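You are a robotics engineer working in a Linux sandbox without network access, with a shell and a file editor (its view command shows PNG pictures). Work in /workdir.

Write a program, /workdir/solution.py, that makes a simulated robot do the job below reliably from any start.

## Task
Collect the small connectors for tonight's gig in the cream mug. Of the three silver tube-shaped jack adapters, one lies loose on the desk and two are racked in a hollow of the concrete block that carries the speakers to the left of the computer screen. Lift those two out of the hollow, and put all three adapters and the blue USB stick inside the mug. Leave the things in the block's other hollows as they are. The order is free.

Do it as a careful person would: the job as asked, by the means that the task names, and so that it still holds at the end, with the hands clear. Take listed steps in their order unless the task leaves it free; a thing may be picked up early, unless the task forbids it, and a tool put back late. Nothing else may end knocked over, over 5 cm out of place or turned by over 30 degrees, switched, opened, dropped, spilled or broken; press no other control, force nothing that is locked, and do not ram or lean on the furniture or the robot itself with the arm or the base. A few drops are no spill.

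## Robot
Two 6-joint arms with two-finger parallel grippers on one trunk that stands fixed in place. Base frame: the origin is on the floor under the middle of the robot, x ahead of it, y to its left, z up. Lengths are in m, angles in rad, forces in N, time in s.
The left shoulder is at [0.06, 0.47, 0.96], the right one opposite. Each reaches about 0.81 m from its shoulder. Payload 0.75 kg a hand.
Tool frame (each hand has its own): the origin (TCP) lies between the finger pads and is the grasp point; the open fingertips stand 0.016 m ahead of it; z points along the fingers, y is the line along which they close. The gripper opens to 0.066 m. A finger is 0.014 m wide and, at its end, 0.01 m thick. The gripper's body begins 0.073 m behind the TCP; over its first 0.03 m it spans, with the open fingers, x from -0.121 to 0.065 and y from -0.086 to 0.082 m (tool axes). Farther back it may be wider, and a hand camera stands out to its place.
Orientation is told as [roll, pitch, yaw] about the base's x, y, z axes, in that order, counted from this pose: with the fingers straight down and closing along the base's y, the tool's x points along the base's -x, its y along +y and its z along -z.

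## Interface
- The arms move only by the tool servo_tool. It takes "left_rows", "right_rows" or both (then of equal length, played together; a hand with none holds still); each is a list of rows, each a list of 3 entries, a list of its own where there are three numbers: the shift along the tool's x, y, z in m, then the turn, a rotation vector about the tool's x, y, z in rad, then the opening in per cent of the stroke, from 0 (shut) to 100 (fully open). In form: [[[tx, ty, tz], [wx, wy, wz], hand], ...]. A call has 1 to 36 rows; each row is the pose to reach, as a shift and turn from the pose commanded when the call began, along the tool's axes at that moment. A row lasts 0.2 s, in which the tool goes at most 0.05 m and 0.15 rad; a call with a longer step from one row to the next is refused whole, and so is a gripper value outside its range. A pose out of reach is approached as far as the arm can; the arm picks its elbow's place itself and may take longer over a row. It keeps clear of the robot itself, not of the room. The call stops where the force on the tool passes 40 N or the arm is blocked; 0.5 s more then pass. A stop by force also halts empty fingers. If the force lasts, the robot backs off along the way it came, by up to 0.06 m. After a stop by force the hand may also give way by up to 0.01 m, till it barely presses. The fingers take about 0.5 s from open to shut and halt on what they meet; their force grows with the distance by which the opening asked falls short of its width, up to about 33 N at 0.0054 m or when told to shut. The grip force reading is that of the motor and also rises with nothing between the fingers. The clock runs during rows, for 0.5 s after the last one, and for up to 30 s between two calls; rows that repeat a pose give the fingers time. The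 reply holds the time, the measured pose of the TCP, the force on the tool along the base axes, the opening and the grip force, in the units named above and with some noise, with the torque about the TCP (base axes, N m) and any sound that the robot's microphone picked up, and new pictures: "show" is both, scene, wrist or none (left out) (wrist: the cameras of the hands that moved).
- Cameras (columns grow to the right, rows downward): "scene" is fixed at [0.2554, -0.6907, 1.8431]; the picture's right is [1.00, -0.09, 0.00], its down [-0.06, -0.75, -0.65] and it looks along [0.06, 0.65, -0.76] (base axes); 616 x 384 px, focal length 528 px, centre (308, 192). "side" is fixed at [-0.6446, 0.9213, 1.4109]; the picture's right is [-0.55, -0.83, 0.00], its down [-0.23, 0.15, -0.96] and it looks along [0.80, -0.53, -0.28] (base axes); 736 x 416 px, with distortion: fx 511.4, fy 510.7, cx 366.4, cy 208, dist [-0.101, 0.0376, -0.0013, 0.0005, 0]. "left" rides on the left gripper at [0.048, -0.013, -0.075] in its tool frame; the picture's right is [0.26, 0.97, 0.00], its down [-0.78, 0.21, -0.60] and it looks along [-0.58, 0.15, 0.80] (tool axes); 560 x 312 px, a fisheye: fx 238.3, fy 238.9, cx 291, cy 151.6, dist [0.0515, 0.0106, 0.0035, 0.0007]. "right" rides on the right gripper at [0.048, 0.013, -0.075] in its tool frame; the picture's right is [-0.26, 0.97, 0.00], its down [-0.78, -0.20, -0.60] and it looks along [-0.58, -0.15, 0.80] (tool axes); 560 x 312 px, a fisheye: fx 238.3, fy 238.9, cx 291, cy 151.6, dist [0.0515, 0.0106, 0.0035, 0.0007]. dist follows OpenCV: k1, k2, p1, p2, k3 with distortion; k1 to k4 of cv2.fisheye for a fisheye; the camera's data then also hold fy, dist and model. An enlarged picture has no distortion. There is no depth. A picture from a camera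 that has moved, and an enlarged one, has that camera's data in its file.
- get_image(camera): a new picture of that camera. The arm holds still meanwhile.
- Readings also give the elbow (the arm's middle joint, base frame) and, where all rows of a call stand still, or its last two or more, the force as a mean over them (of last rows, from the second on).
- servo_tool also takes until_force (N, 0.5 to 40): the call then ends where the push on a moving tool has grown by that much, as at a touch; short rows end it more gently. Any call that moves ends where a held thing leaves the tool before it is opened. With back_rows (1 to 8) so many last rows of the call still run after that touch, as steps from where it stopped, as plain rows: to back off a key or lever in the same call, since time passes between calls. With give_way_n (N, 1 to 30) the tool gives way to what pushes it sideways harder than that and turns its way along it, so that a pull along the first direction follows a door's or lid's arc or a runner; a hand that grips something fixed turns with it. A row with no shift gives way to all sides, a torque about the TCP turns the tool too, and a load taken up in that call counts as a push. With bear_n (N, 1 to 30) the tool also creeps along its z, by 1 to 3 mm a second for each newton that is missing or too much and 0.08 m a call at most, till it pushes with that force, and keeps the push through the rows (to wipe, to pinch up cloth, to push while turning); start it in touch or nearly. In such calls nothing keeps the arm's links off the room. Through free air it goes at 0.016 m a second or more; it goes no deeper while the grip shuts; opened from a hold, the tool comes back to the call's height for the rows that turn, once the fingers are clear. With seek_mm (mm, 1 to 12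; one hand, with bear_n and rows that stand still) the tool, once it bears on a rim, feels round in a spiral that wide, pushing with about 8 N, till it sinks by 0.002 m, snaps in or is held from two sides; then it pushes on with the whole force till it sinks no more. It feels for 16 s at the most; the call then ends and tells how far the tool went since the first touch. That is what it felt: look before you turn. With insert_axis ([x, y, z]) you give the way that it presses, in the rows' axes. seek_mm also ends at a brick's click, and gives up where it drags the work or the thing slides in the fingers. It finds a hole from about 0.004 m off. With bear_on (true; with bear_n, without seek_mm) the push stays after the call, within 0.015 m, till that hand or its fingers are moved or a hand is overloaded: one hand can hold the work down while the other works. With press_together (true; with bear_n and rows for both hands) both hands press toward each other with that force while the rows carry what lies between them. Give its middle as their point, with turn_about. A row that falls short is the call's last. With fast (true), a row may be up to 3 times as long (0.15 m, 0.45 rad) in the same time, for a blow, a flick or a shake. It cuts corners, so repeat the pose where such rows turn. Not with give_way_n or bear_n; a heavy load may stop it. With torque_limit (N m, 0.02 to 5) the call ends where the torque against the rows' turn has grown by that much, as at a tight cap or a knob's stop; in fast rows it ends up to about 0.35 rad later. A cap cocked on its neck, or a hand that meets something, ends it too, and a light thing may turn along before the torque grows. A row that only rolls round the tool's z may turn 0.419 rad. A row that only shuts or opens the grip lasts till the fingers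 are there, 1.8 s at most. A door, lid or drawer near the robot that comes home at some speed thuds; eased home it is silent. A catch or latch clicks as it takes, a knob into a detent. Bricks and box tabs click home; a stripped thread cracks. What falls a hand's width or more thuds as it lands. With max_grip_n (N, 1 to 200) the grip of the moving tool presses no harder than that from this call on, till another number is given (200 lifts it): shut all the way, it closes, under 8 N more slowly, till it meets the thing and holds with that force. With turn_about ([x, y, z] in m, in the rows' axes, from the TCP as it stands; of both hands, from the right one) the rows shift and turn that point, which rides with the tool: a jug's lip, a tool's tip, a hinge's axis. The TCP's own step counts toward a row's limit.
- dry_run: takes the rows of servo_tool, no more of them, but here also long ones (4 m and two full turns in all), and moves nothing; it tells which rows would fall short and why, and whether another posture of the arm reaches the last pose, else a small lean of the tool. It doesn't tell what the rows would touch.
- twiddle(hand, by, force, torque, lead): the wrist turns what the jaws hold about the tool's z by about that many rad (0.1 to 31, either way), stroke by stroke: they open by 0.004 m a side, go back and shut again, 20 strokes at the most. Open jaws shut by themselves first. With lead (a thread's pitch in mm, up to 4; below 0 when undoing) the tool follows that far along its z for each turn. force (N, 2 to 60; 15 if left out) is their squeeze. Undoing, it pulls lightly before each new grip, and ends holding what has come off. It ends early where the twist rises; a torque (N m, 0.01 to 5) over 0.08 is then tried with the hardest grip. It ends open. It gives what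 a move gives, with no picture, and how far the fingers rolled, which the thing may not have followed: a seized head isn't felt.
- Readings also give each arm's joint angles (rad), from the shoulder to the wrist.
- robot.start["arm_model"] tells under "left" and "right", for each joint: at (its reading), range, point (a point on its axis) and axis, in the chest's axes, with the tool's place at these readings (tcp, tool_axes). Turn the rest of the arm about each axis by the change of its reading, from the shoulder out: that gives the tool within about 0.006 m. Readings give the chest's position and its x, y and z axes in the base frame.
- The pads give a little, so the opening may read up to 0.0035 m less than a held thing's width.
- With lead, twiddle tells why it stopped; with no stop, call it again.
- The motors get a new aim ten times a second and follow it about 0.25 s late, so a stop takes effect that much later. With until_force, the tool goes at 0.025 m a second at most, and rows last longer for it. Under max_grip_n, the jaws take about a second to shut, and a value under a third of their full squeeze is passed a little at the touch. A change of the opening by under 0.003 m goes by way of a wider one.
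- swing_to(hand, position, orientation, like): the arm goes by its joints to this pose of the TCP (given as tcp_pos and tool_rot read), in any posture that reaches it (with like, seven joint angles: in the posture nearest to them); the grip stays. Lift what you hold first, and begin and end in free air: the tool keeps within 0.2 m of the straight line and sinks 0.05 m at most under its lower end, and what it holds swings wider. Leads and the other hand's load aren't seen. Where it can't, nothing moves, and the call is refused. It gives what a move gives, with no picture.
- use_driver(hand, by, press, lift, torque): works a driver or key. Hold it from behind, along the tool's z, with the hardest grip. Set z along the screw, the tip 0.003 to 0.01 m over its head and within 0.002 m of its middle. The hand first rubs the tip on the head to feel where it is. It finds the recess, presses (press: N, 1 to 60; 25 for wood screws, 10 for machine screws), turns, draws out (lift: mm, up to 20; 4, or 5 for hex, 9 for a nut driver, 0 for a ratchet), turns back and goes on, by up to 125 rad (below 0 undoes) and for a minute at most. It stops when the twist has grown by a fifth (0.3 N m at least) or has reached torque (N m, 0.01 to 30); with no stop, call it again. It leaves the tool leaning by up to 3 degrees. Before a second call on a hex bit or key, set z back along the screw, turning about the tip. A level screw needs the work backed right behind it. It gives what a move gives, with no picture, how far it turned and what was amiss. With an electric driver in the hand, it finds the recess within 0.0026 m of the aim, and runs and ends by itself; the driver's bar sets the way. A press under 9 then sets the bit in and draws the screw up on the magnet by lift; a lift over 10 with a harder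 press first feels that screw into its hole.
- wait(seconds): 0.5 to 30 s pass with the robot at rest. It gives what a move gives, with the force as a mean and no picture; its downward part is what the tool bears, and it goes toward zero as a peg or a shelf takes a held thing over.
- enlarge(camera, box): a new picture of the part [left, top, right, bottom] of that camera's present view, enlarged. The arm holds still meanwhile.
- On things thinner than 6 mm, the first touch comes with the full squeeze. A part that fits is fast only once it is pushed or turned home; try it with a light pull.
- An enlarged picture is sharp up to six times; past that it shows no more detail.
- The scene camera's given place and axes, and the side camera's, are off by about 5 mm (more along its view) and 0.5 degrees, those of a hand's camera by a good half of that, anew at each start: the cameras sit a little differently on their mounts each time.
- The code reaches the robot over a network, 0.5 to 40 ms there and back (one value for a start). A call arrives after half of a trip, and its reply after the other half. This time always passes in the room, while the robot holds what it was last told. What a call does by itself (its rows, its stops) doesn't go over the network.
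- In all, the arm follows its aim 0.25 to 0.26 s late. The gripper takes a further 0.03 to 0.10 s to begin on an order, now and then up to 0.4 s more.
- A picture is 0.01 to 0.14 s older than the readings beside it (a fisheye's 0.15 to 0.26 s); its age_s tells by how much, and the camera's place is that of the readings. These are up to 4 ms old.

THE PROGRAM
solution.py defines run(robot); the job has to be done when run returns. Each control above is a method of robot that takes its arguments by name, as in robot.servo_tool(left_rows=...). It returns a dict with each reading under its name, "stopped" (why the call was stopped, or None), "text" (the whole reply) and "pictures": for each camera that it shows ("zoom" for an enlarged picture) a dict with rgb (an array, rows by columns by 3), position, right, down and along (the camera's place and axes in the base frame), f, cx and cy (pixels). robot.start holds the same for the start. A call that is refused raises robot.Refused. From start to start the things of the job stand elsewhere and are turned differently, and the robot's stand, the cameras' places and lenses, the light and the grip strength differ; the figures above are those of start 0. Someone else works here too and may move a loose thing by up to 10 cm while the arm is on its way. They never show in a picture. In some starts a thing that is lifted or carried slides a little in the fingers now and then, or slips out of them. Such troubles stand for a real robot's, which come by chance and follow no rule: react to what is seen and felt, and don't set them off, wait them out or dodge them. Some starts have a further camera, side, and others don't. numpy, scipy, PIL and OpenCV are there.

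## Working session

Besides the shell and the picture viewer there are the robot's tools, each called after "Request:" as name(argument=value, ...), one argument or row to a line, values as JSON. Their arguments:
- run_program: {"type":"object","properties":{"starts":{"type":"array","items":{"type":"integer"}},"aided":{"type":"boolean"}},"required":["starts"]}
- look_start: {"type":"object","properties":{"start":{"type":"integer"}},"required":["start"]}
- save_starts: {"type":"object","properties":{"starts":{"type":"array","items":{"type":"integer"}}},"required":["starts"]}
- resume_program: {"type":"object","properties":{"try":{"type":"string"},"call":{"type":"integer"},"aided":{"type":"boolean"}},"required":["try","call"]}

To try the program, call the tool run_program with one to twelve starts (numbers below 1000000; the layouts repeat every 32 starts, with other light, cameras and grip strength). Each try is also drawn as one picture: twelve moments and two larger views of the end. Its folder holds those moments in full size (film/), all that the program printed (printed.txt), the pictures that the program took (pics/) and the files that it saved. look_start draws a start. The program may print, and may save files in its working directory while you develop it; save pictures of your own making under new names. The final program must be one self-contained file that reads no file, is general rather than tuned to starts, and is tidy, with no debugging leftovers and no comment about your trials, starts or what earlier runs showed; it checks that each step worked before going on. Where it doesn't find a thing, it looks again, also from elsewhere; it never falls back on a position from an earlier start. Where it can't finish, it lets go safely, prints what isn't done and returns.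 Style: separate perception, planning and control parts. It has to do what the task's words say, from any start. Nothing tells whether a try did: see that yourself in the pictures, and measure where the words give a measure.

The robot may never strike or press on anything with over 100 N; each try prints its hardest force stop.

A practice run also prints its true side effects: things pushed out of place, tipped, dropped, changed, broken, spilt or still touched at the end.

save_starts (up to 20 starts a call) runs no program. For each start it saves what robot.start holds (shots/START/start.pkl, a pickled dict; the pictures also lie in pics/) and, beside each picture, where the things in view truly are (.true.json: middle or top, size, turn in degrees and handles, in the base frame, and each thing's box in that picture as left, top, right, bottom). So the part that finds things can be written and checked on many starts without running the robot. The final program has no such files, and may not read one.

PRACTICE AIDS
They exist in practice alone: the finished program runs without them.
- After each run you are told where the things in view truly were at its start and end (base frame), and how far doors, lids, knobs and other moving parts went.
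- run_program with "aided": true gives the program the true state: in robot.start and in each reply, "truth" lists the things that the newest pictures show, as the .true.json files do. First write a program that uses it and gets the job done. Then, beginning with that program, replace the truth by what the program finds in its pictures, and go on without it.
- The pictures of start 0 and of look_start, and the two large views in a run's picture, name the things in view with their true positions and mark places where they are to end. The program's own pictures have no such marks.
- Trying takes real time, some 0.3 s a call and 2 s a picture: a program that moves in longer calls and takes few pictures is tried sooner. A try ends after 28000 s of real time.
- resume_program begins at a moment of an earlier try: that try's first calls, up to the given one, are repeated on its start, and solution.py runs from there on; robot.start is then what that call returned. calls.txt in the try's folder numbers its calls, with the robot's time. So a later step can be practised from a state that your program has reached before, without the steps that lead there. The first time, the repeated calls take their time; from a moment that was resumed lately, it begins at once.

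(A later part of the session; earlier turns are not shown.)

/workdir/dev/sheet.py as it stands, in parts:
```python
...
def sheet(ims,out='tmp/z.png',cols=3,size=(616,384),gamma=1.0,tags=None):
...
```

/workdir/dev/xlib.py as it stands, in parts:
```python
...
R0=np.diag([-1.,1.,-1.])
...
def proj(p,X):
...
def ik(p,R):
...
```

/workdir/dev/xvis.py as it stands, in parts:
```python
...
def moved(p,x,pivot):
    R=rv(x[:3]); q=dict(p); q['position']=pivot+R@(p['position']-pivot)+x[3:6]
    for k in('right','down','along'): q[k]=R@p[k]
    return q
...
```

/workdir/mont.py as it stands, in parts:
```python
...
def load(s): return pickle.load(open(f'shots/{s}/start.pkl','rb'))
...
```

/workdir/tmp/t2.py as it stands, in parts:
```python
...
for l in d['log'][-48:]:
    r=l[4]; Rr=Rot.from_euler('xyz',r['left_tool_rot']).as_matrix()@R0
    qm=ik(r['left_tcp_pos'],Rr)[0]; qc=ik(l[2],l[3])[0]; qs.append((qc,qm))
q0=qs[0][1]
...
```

View /workdir/tmp/z.png

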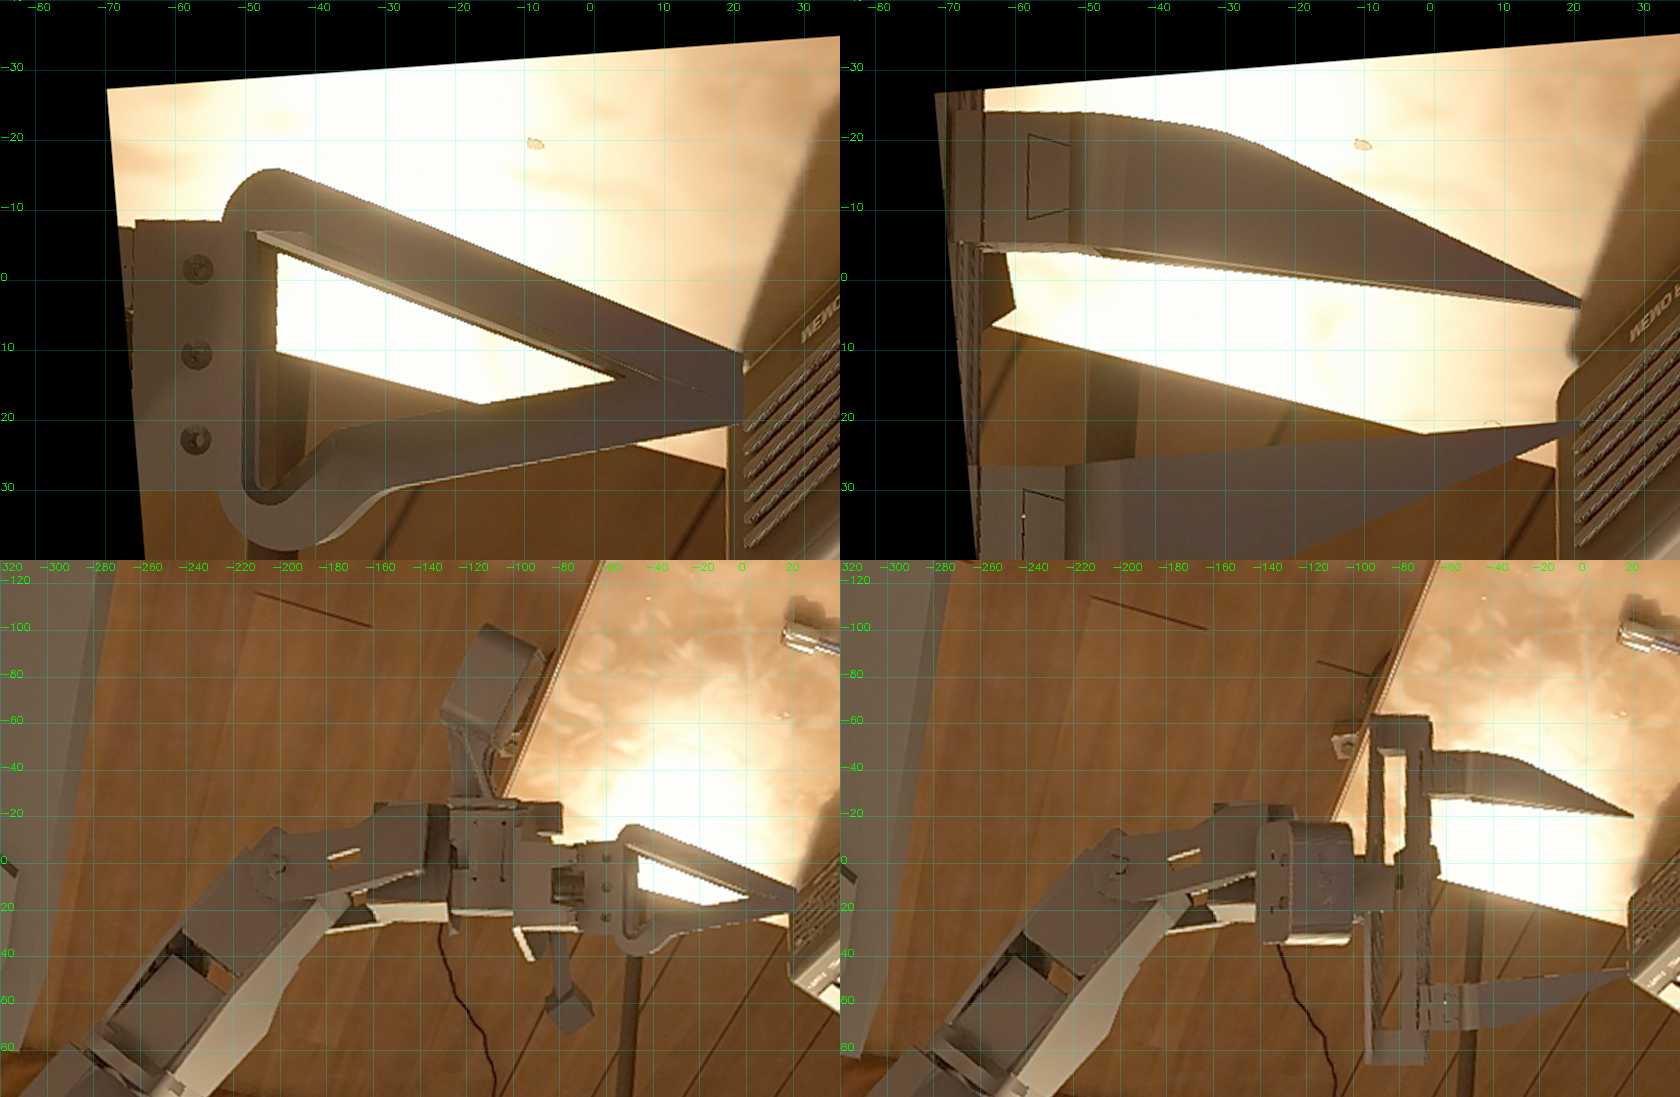

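```bash
cd /workdir
cat > tmp/t.py <<'E'
exec(open('dev/xlib.py').read()); exec(open('dev/xvis.py').read())
import sys; sys.path.insert(0,'dev'); from sheet import sheet
def toolcam(p):
    q=dict(p); R=p['R']; q['position']=R.T@(p['position']-p['tcp'])
    for k in('right','down','along'): q[k]=R.T@p[k]
    return q
pics=[]
for k,s in enumerate((3,10,14)):
    d=pickle.load(open(f'runs/007_start{s}/data.pkl','rb'))
    for p in d['pics']:
        q=toolcam(p); q['k']=k; pics.append(q)
for l in d['log']:
    if l[0]=='q':
        r=l[4]; Rr=Rot.from_euler('xyz',r['left_tool_rot']).as_matrix()@R0; qm=ik(r['left_tcp_pos'],Rr)[0]
        print(np.round((ik(l[2],l[3])[0]-qm)*1e3,1),np.round((ik(l[2],l[3])[0]-np.delete(r['left_joint angles'],2))*1e3,1))
cm={k:np.mean([p[k] for p in pics],0) for k in('position','right','down','along')}; cm['position']=np.array([.0484,-.0128,-.0747])
for p in pics: p.update(cm); p['im']=gaussian_filter(p['rgb'].astype(float),(.6,.6,0))
names='x0 w0 m s t0 k xb db rb g0 m2'.split()
th0=np.array([.004,.005,.184,.10,.0014,.365,.0137,.0655,.0095,0,.40])
sig=np.array([.003,.0003,.01,.01,.0003,.02,.001,.001,.001,.0005,.01])
def edges(th,g,sg):
    x0,w0,m,s,t0,k,xb,db,rb,g0,m2=th; yi=lambda d:g/2+g0+s*d; out=[]
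    d=np.linspace(.002,.04,16); out.append(np.column_stack([x0+w0+m*d,sg*(yi(d)+t0+k*d),.016-d]))
    if sg>0 or g>.015:
        d=np.linspace(.002,.06,24); out.append(np.column_stack([x0-w0-m2*d,sg*yi(d),.016-d]))
    if g>.03 or (sg>0 and g>.01):
        x=np.linspace(-.7,.7,5)*w0; out.append(np.column_stack([x0+x,0*x+sg*yi(0),0*x+.016]))
    if g<.01: out=out[:1]
    return out
def bump(th,g,sg,cam):
    x0,w0,m,s,t0,k,xb,db,rb,g0,m2=th; c=np.array([x0+xb,.016-db]); v=cam[[0,2]]-c; a=np.arctan2(v[1],v[0])+np.arccos(rb/np.linalg.norm(v))
    y=g/2+np.linspace(.02,.024,5); return np.column_stack([0*y+c[0]+rb*np.cos(a),sg*y,0*y+c[1]+rb*np.sin(a)])
def model(x,p,usebump):
    th=x[:11]; q=moved(p,x[11+6*p['k']:17+6*p['k']],p['position']); E=[]
    for sg in(1,-1):
        E+=edges(th,p['open'],sg)
        if usebump and (sg>0 or p['open']<.05): E.append(bump(th,p['open'],sg,q['position']))
    return [proj(q,e) for e in E]
x=np.r_[th0,np.zeros(18)]
def sample(p,E,rg):
    a=np.vstack(E); t=np.vstack([np.gradient(e,axis=0) for e in E]); t/=np.linalg.norm(t,axis=1)[:,None]; n=np.column_stack([t[:,1],-t[:,0]])
    sc=p['f']/238; s=np.arange(-rg*sc-1,rg*sc+1.01,.25); S=a[:,None]+s[None,:,None]*n[:,None]
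    v=np.stack([map_coordinates(p['im'][...,c],[S[...,1],S[...,0]],order=1,mode='nearest') for c in range(3)],-1); g=np.linalg.norm(v[:,8:]-v[:,:-8],axis=2); k=g.argmax(1)
    H,W=p['rgb'].shape[:2]; ok=(a[:,0]>3)&(a[:,0]<W-3)&(a[:,1]>3)&(a[:,1]<H-3)
    return a+s[4:-4][k][:,None]*n,n,np.clip(g.max(1)/40,0,1)*ok*(k>0)*(k<g.shape[1]-1)/sc**.5
for it,rg in enumerate((14,12,9,6,5,4,3,2,1.5,1.2)):
    ub=False; T=[sample(p,model(x,p,ub),rg*(1)) for p in pics]
    def f(x):
        e=np.concatenate([w*((np.vstack(model(x,p,ub))-tg)*n).sum(1) for p,(tg,n,w) in zip(pics,T)]); c=max(.4,rg/3)
        return np.r_[np.sign(e)*c*np.sqrt(np.log1p((e/c)**2)),c*2*(x[:11]-th0)/sig,c*2*x[11:]/np.tile([.005]*3+[.003]*3,3)]
    r=least_squares(f,x,x_scale=np.r_[sig,[.003]*18],max_nfev=8); x=r.x
print({a:float(b) for a,b in zip(names,np.round(x[:11],5))}); print(x[11:].reshape(3,6)*1e3,np.median(abs(r.fun)))
ims=[]
for p in [pics[i] for i in (7,10,14,19)]:
    im=cv2.resize(p['rgb'],None,fx=2,fy=2)
    for u in np.vstack(model(x,p,True)): cv2.circle(im,tuple(np.round(u*2+.5).astype(int)),2,(0,255,0),-1)
    ims.append(im)
sheet(ims,cols=2,size=(700,390),gamma=.7)
E
python3 tmp/t.py
```

```text
[ -1.8 -19.    2.2  -9.1   1.6  -4.5] [ -1.9 -17.5   2.5  -9.5   1.4  -1.5]
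[  4.3 -15.3   1.1 -11.    5.1   4. ] [  4.7 -15.5   1.5 -11.5   5.4   4.5]
[  4.5 -12.6  -0.4 -11.8   7.6   3.8] [  3.5 -12.5  -0.5 -12.5   5.4   4.5]
[  0.2   0.9 -11.9  -0.3  -6.4   1.3] [  1.1   2.5 -12.5  -2.5  -5.6   4.5]
[  0.8   4.  -14.   -4.2  -1.2   0.1] [  1.5   3.5 -12.5  -5.5  -0.6   1.5]
[  0.4   3.  -11.2  -2.8  -1.6   4.2] [ -0.3   2.5 -10.5  -3.5  -2.6   5.5]
[ -1.4 -17.4  -0.   -5.9   8.1  -5. ] [ -1.9 -16.5   0.5  -7.5   5.4  -4.5]
{'x0': 0.00631, 'w0': 0.00495, 'm': 0.19327, 's': 0.10648, 't0': 0.00076, 'k': 0.32998, 'xb': 0.0137, 'db': 0.0655, 'rb': 0.0095, 'g0': -0.00033, 'm2': 0.38182}
[[-0.2684  4.7281 -1.0589 -3.377   1.4199  3.3695]
 [-0.8475  0.846  -2.3093  0.8148  0.5094 -2.2633]
 [-0.6213  1.3916 -3.5166  0.4183 -0.7885  5.1301]] 0.18890373399465007
```

View /workdir/tmp/z.png

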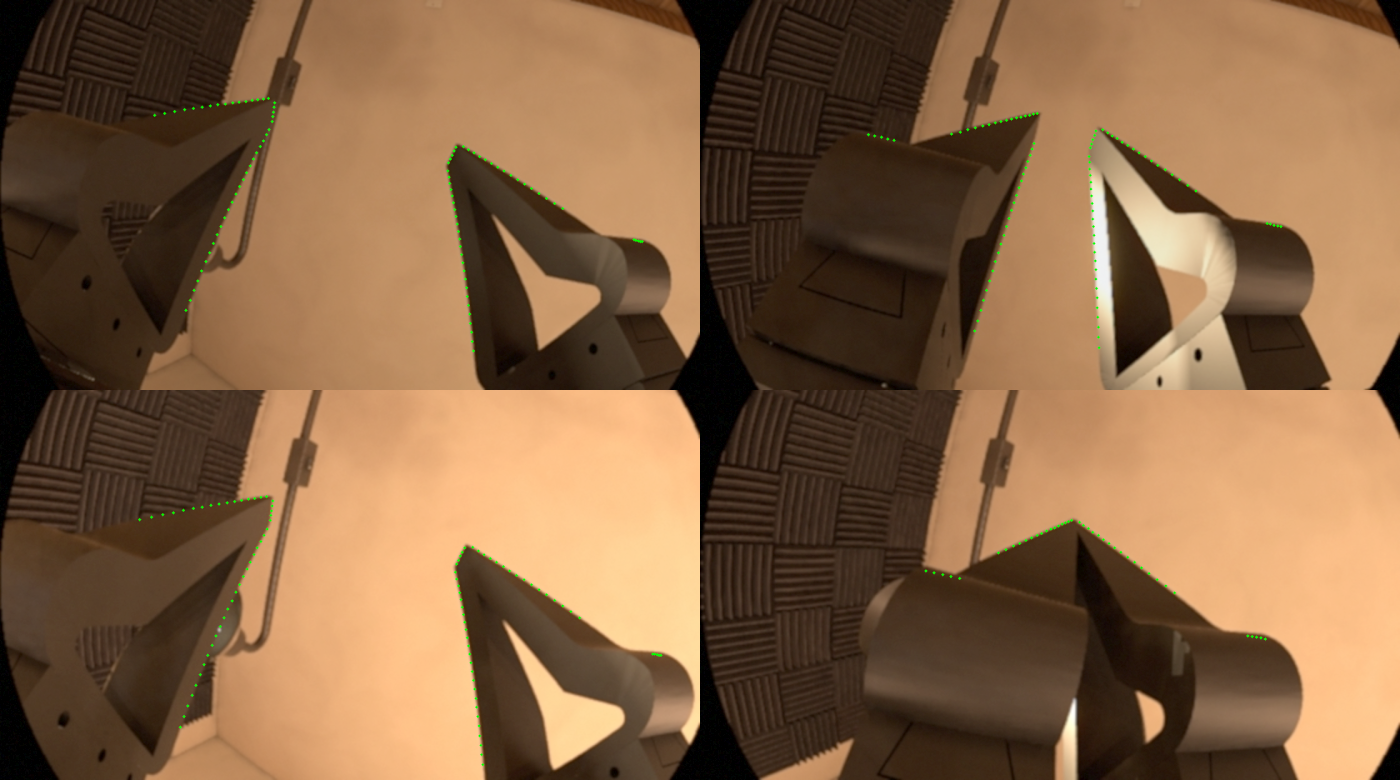

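```bash
cd /workdir; ls . dev runs tmp | head -120
```

```text
.:
dev
mont.py
pics
runs
shots
solution.py
start0
summ.py
tmp

dev:
e1.py
e2.py
e3.py
e4.py
sheet.py
xlib.py
xvis.py

runs:
003_start6
004_start6
005_start19
006_start32
006_start48
006_start6
007_start10
007_start14
007_start3

tmp:
scene_a.png
scene_b.png
scene_c.png
scene_d.png
t.py
t2.py
z.png
```

```bash
cd /workdir; cat dev/xlib.py; cat dev/xvis.py; cat dev/sheet.py
```

```text
import numpy as np, cv2, pickle, time
from scipy.spatial.transform import Rotation as Rot
np.set_printoptions(precision=4,suppress=True,linewidth=160)
R0=np.diag([-1.,1.,-1.])
def unit(v):
    v=np.asarray(v,float); return v/np.linalg.norm(v)
def rv(v): return Rot.from_rotvec(v).as_matrix()
def lg(R): return Rot.from_matrix(R).as_rotvec()
def rpy(r,p,y): return Rot.from_euler('xyz',[r,p,y],degrees=True).as_matrix()@R0
def frame(z,y):
    z=unit(z); y=np.asarray(y,float); y=unit(y-z*(y@z)); return np.column_stack([np.cross(y,z),y,z])
def proj(p,X):
    d=np.atleast_2d(X)-p['position']
    x,y,z=d@p['right'],d@p['down'],d@p['along']
    if p.get('model')=='fisheye':
        r=np.hypot(x,y); th=np.arctan2(r,z); k=p['dist']
        td=th*(1+k[0]*th**2+k[1]*th**4+k[2]*th**6+k[3]*th**8); a,b=x/r*td,y/r*td
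    else:
        a,b=x/z,y/z
        if p.get('model')=='radial':
            k1,k2,p1,p2,k3=p['dist']; r2=a*a+b*b; s=1+k1*r2+k2*r2**2+k3*r2**3
            a,b=a*s+2*p1*a*b+p2*(r2+2*a*a),b*s+p1*(r2+2*b*b)+2*p2*a*b
    o=np.column_stack([p['cx']+p['f']*a,p['cy']+p.get('fy',p['f'])*b])
    return o[0] if np.ndim(X)==1 else o
class Arm:
    def __init__(s,robot,hand,log):
        s.robot=robot; s.hand=hand; s.log=log; s.take(robot.start); s.cp,s.cR=s.p.copy(),s.R.copy(); s.grip=100
    def take(s,r):
        s.r=r; s.p=np.array(r[s.hand+'_tcp_pos']); s.R=Rot.from_euler('xyz',r[s.hand+'_tool_rot']).as_matrix()@R0
        s.q=np.array(r[s.hand+'_joint angles'])
    def rows(s,dp,dw,step=.04,astep=.12,hold=1):
        n=int(max(1,np.ceil(np.linalg.norm(dp)/step),np.ceil(np.linalg.norm(dw)/astep)))
        return [[list(dp*i/n),list(dw*i/n),s.grip] for i in range(1,n+1)]+[[list(dp),list(dw),s.grip]]*hold
    def cmd(s,p,R,step=.04,astep=.12,hold=1,**k):
        dp=s.cR.T@(np.asarray(p)-s.cp); dw=lg(s.cR.T@R)
        r=s.robot.servo_tool(**{s.hand+'_rows':s.rows(dp,dw,step,astep,hold)},**k)
        s.cp=np.asarray(p,float); s.cR=R; s.take(r)
        if r['stopped']: print('STOP',r['stopped'])
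        s.log.append(('move',s.hand,s.cp.copy(),s.cR.copy(),{a:b for a,b in r.items() if a!='pictures'}))
        return r
    def go(s,p,R,fix=1,**k):
        r=s.cmd(p,R,**k)
        for i in range(fix):
            r=s.cmd(s.cp+(np.asarray(p)-s.p),R@s.R.T@s.cR)
        return r
    def set_grip(s,g,**k):
        s.grip=g; return s.cmd(s.cp,s.cR,hold=2,**k)
    def rep(s,tag=''):
        print(tag,'p',s.p,'dp mm',(s.p-s.cp)*1e3,'dR deg',np.degrees(lg(s.R@s.cR.T)),'q',s.q,'F',s.r[s.hand+'_force'],'open',s.r[s.hand+'_opening'])
class Ex:
    def __init__(s,robot):
        s.robot=robot; s.log=[]; s.L=Arm(robot,'left',s.log); s.Rt=Arm(robot,'right',s.log); s.pics=[]
    def keep(s,tag,p,r):
        p=dict(p); p['tag']=tag; p['tcp']=s.L.p.copy(); p['R']=s.L.R.copy(); p['q']=s.L.q.copy(); p['open']=r.get('left_opening',s.L.r['left_opening']); s.pics.append(p); return p
    def pic(s,cam,tag=''):
        r=s.robot.get_image(camera=cam); return s.keep(tag,r['pictures'][cam],r)
    def zoom(s,cam,box,tag=''):
        r=s.robot.enlarge(camera=cam,box=[int(b) for b in box]); return s.keep(tag,r['pictures']['zoom'],r)
    def zoom_at(s,cam,X,w,tag=''):
        p=s.robot.start['pictures'][cam]; u,v=proj(p,np.asarray(X)); H,W=p['rgb'].shape[:2]; h=w*H/W
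        u=np.clip(u,w,W-w); v=np.clip(v,h,H-h)
        return s.zoom(cam,[u-w,v-h,u+w,v+h],tag)
    def save(s):
        pickle.dump({'pics':s.pics,'log':s.log,'start':dict(s.robot.start)},open('data.pkl','wb'))
SH=np.array([.06,.47,.96]); UA=np.array([.0596,.3]); FA=.3; TL=.1997
LIM=np.array([[-3.054,3.054],[-1.815,1.222],[.035,3.107],[-3.054,3.054],[-1.833,2.199],[-3.054,3.054]])
def Rz(a): return rv([0,0,a])
def Ry(a): return rv([0,a,0])
def fk(q):
    if len(q)==7: q=np.delete(q,2)
    A=Rz(-q[0])@Ry(q[1]); B=A@Ry(q[2]); R=B@Rz(-q[3])@Ry(q[4])@Rz(-q[5])
    return SH+A@[UA[0],0,UA[1]]+B@[0,0,FA]+R[:,2]*TL,R
def ik(p,R):
    W=np.asarray(p)-R[:,2]*TL-SH; az=np.arctan2(W[1],W[0]); r=np.hypot(W[0],W[1]); d=np.hypot(r,W[2]); l1=np.hypot(*UA)
    c=(d*d-l1*l1-FA*FA)/(2*l1*FA)
    if abs(c)>1: return []
    bend=np.arccos(c); off=np.arctan2(UA[0],UA[1])
    a1=np.arctan2(r,W[2])-np.arctan2(FA*np.sin(bend),l1+FA*np.cos(bend))
    j2=a1-off; j4=bend+off
    M=(Rz(az)@Ry(j2+j4)).T@R; out=[]
    for sg in (1,-1):
        b=sg*np.arccos(np.clip(M[2,2],-1,1)); a=np.arctan2(sg*M[1,2],sg*M[0,2]); g=np.arctan2(sg*M[2,1],-sg*M[2,0])
        out.append(np.array([-az,j2,j4,-a,b,-g]))
    return out
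def jmove(A,p,R,fix=1,branch=0):
    q0=ik(A.cp,A.cR); q=np.delete(A.q,2); q0=min(q0,key=lambda a:np.abs(a-q).sum()) if q0 else q
    q1=ik(p,R)[branch]
    for n in range(1,200):
        ps=[fk(q0+(q1-q0)*i/n) for i in range(n+1)]
        if all(np.linalg.norm(a[0]-b[0])<.04 and np.linalg.norm(lg(a[1].T@b[1]))<.13 for a,b in zip(ps,ps[1:])): break
    ps=ps[1:]+[ps[-1]]
    while ps:
        part,ps=ps[:18],ps[18:]
        rows=[[list(A.cR.T@(a-A.cp)),list(lg(A.cR.T@b)),A.grip] for a,b in part]
        r=A.robot.servo_tool(**{A.hand+'_rows':rows}); A.cp,A.cR=part[-1]; A.take(r)
        if r['stopped'] or 'out of reach' in r['text']: print('STOP',r['text'])
    for i in range(fix): A.cmd(A.cp+(np.asarray(p)-A.p),R@A.R.T@A.cR)
def things(r,name): return [t for t in r['truth'] if t['name']==name]
def rack_frame(th,az=28):
    t=np.radians(th); a=np.radians(az)
    return frame([np.cos(a)*np.cos(t),np.sin(a)*np.cos(t),-np.sin(t)],[-np.sin(a),np.cos(a),0])
def qgo(A,q,n=2,hold=1):
    q0=ik(A.cp,A.cR)[0]; ps=[fk(q0+(q-q0)*i/n) for i in range(1,n+1)]; ps+=[ps[-1]]*hold
    rows=[[list(A.cR.T@(a-A.cp)),list(lg(A.cR.T@b)),A.grip] for a,b in ps]
    r=A.robot.servo_tool(**{A.hand+'_rows':rows}); A.cp,A.cR=ps[-1]; A.take(r)
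    A.log.append(('q',A.hand,A.cp.copy(),A.cR.copy(),{a:b for a,b in r.items() if a!='pictures'}))
def cycle(L):
    q=ik(L.cp,L.cR)[0]; L.log.append(('mark',))
    a=np.array([.012,.04,.03,.02,.02,.02])*[1,1,-1,1,-1,1]
    for k in (-1,-1.2,-1.3,1,1.2,1.3,0): qgo(L,q+k*a)
    L.log.append(('end',))
from scipy.optimize import least_squares
from scipy.ndimage import map_coordinates,gaussian_filter
def rrect(hw,hh,r,step=.002):
    pts=[]
    for k,(sx,sy) in enumerate(((1,1),(-1,1),(-1,-1),(1,-1))):
        for a in np.linspace(k*np.pi/2,(k+1)*np.pi/2,50): pts.append([sx*(hw-r)+r*np.cos(a),sy*(hh-r)+r*np.sin(a)])
    pts=np.array(pts+pts[:1]); s=np.r_[0,np.cumsum(np.linalg.norm(np.diff(pts,axis=0),axis=1))]
    t=np.arange(0,s[-1],step); f=lambda t:np.column_stack([np.interp(t%s[-1],s,pts[:,0]),np.interp(t%s[-1],s,pts[:,1])])
    T=f(t+1e-4)-f(t-1e-4); T/=np.linalg.norm(T,axis=1)[:,None]
    return f(t),np.column_stack([T[:,1],-T[:,0]])
def block_pts(O,az=np.radians(28)):
    U=np.array([np.sin(az),-np.cos(az),0]); V=np.array([0,0,1.]); P=[];N=[]
    for c,hw in ((0,.0407),(.1082,.0425),(.2173,.0412)):
        p,n=rrect(hw,.0249,.0167); P.append(O+(p[:,:1]+c)*U+p[:,1:]*V); N.append(n[:,:1]*U+n[:,1:]*V)
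    return np.vstack(P),np.vstack(N)
def moved(p,x,pivot):
    R=rv(x[:3]); q=dict(p); q['position']=pivot+R@(p['position']-pivot)+x[3:6]
    for k in('right','down','along'): q[k]=R@p[k]
    return q
def fit_cam(p,P,N,x,pivot,ranges=(6,4,2,1.5)):
    im=gaussian_filter(np.log(p['rgb'][...,0]+8.),.7)
    for rg in ranges:
        q=moved(p,x,pivot); a=proj(q,P); t=np.cross(N,np.cross(N[0],N[8])); t/=np.linalg.norm(t,axis=1)[:,None]
        tt=proj(q,P+t*1e-4)-a; n=np.column_stack([tt[:,1],-tt[:,0]]); n/=np.linalg.norm(n,axis=1)[:,None]
        n*=np.sign(((proj(q,P+N*1e-4)-a)*n).sum(1))[:,None]
        s=np.arange(-rg-1,rg+1.01,.25); S=a[:,None]+s[None,:,None]*n[:,None]
        v=map_coordinates(im,[S[...,1],S[...,0]],order=3,mode='nearest'); g=(v[:,8:]-v[:,:-8]); k=g.argmax(1); off=s[4:-4][k]; w=np.clip(g.max(1)/.15,0,1)*(k>0)*(k<g.shape[1]-1)
        tg=a+off[:,None]*n
        r=least_squares(lambda x:np.r_[w*((proj(moved(p,x,pivot),P)-tg)*n).sum(1),x[:3]/.1,x[3:]/.03],x,loss='cauchy',f_scale=max(.4,rg/4),x_scale=[.01]*3+[.002]*3); x=r.x
    return x,np.mean((abs(r.fun[:-6])<.7)&(w>.3))
def coarse(p,P,N,pivot):
    im=gaussian_filter(np.log(p['rgb'][...,0]+8.),1.5); gy,gx=np.gradient(im); best=(-1e9,)
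    for rot in np.radians([-4,0,4]):
      for sc in (-.012,0,.012):
        x=np.r_[p['along']*rot,p['along']*sc]; q=moved(p,x,p['position']); a=proj(q,P); n=proj(q,P+N*1e-4)-a; n/=np.linalg.norm(n,axis=1)[:,None]
        for dx in range(-30,31,2):
          for dy in range(-30,31,2):
            u=np.clip(a[:,0]+dx,0,559).astype(int); v=np.clip(a[:,1]+dy,0,311).astype(int)
            s=np.clip(gx[v,u]*n[:,0]+gy[v,u]*n[:,1],-.05,.05).sum()
            if s>best[0]: best=(s,a+[dx,dy])
    return least_squares(lambda x:np.r_[(proj(moved(p,x,pivot),P)-best[1]).ravel(),x[:3]/.01,x[3:]/.002],np.zeros(6),x_scale=[.01]*3+[.002]*3).x
def rect(p,O,U,V,us,vs):
    uu,vv=np.meshgrid(us,vs); X=O+uu[...,None]*U+vv[...,None]*V
    m=proj(p,X.reshape(-1,3)).reshape(*uu.shape,2).astype(np.float32)
    return cv2.remap(p['rgb'],m[...,0],m[...,1],cv2.INTER_CUBIC)
def grid(im,us,vs,step=.01,lab=1):
    im=im.copy(); ov=im.copy()
    for u in np.arange(np.ceil(min(us)/step),max(us)/step)*step:
        x=int(round((u-us[0])/(us[1]-us[0]))); cv2.line(ov,(x,0),(x,im.shape[0]),(0,255,255)); 
        if round(u/step)%lab==0: cv2.putText(im,f'{u*1e3:.0f}',(x-8,10),0,.35,(0,255,0))
    for v in np.arange(np.ceil(min(vs)/step),max(vs)/step)*step:
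        y=int(round((v-vs[0])/(vs[1]-vs[0]))); cv2.line(ov,(0,y),(im.shape[1],y),(0,255,255)); 
        if round(v/step)%lab==0: cv2.putText(im,f'{v*1e3:.0f}',(0,y),0,.35,(0,255,0))
    return cv2.addWeighted(im,.8,ov,.2,0)
import pickle,cv2,numpy as np,sys
def sheet(ims,out='tmp/z.png',cols=3,size=(616,384),gamma=1.0,tags=None):
    o=[]
    for k,i in enumerate(ims):
        s=min(size[0]/i.shape[1],size[1]/i.shape[0]); j=cv2.resize(i,None,fx=s,fy=s,interpolation=cv2.INTER_CUBIC if s>1 else cv2.INTER_AREA)
        c=np.zeros((size[1],size[0],3),np.uint8); j=j[:size[1],:size[0]]; c[:j.shape[0],:j.shape[1]]=(255*(j/255.)**gamma).astype(np.uint8)
        if tags: cv2.putText(c,str(tags[k]),(3,14),0,.5,(0,255,0),1)
        o.append(c)
    while len(o)%cols: o.append(o[0]*0)
    cv2.imwrite(out,np.vstack([np.hstack(o[i:i+cols]) for i in range(0,len(o),cols)])[:,:,::-1])
if __name__=='__main__':
    d=pickle.load(open(sys.argv[1]+'/data.pkl','rb')); P=d['pics']
    if len(sys.argv)>2: P=[P[i] for i in eval(sys.argv[2])]
    sheet([p['rgb'] for p in P],tags=[p['tag'] for p in P],gamma=.85)
```

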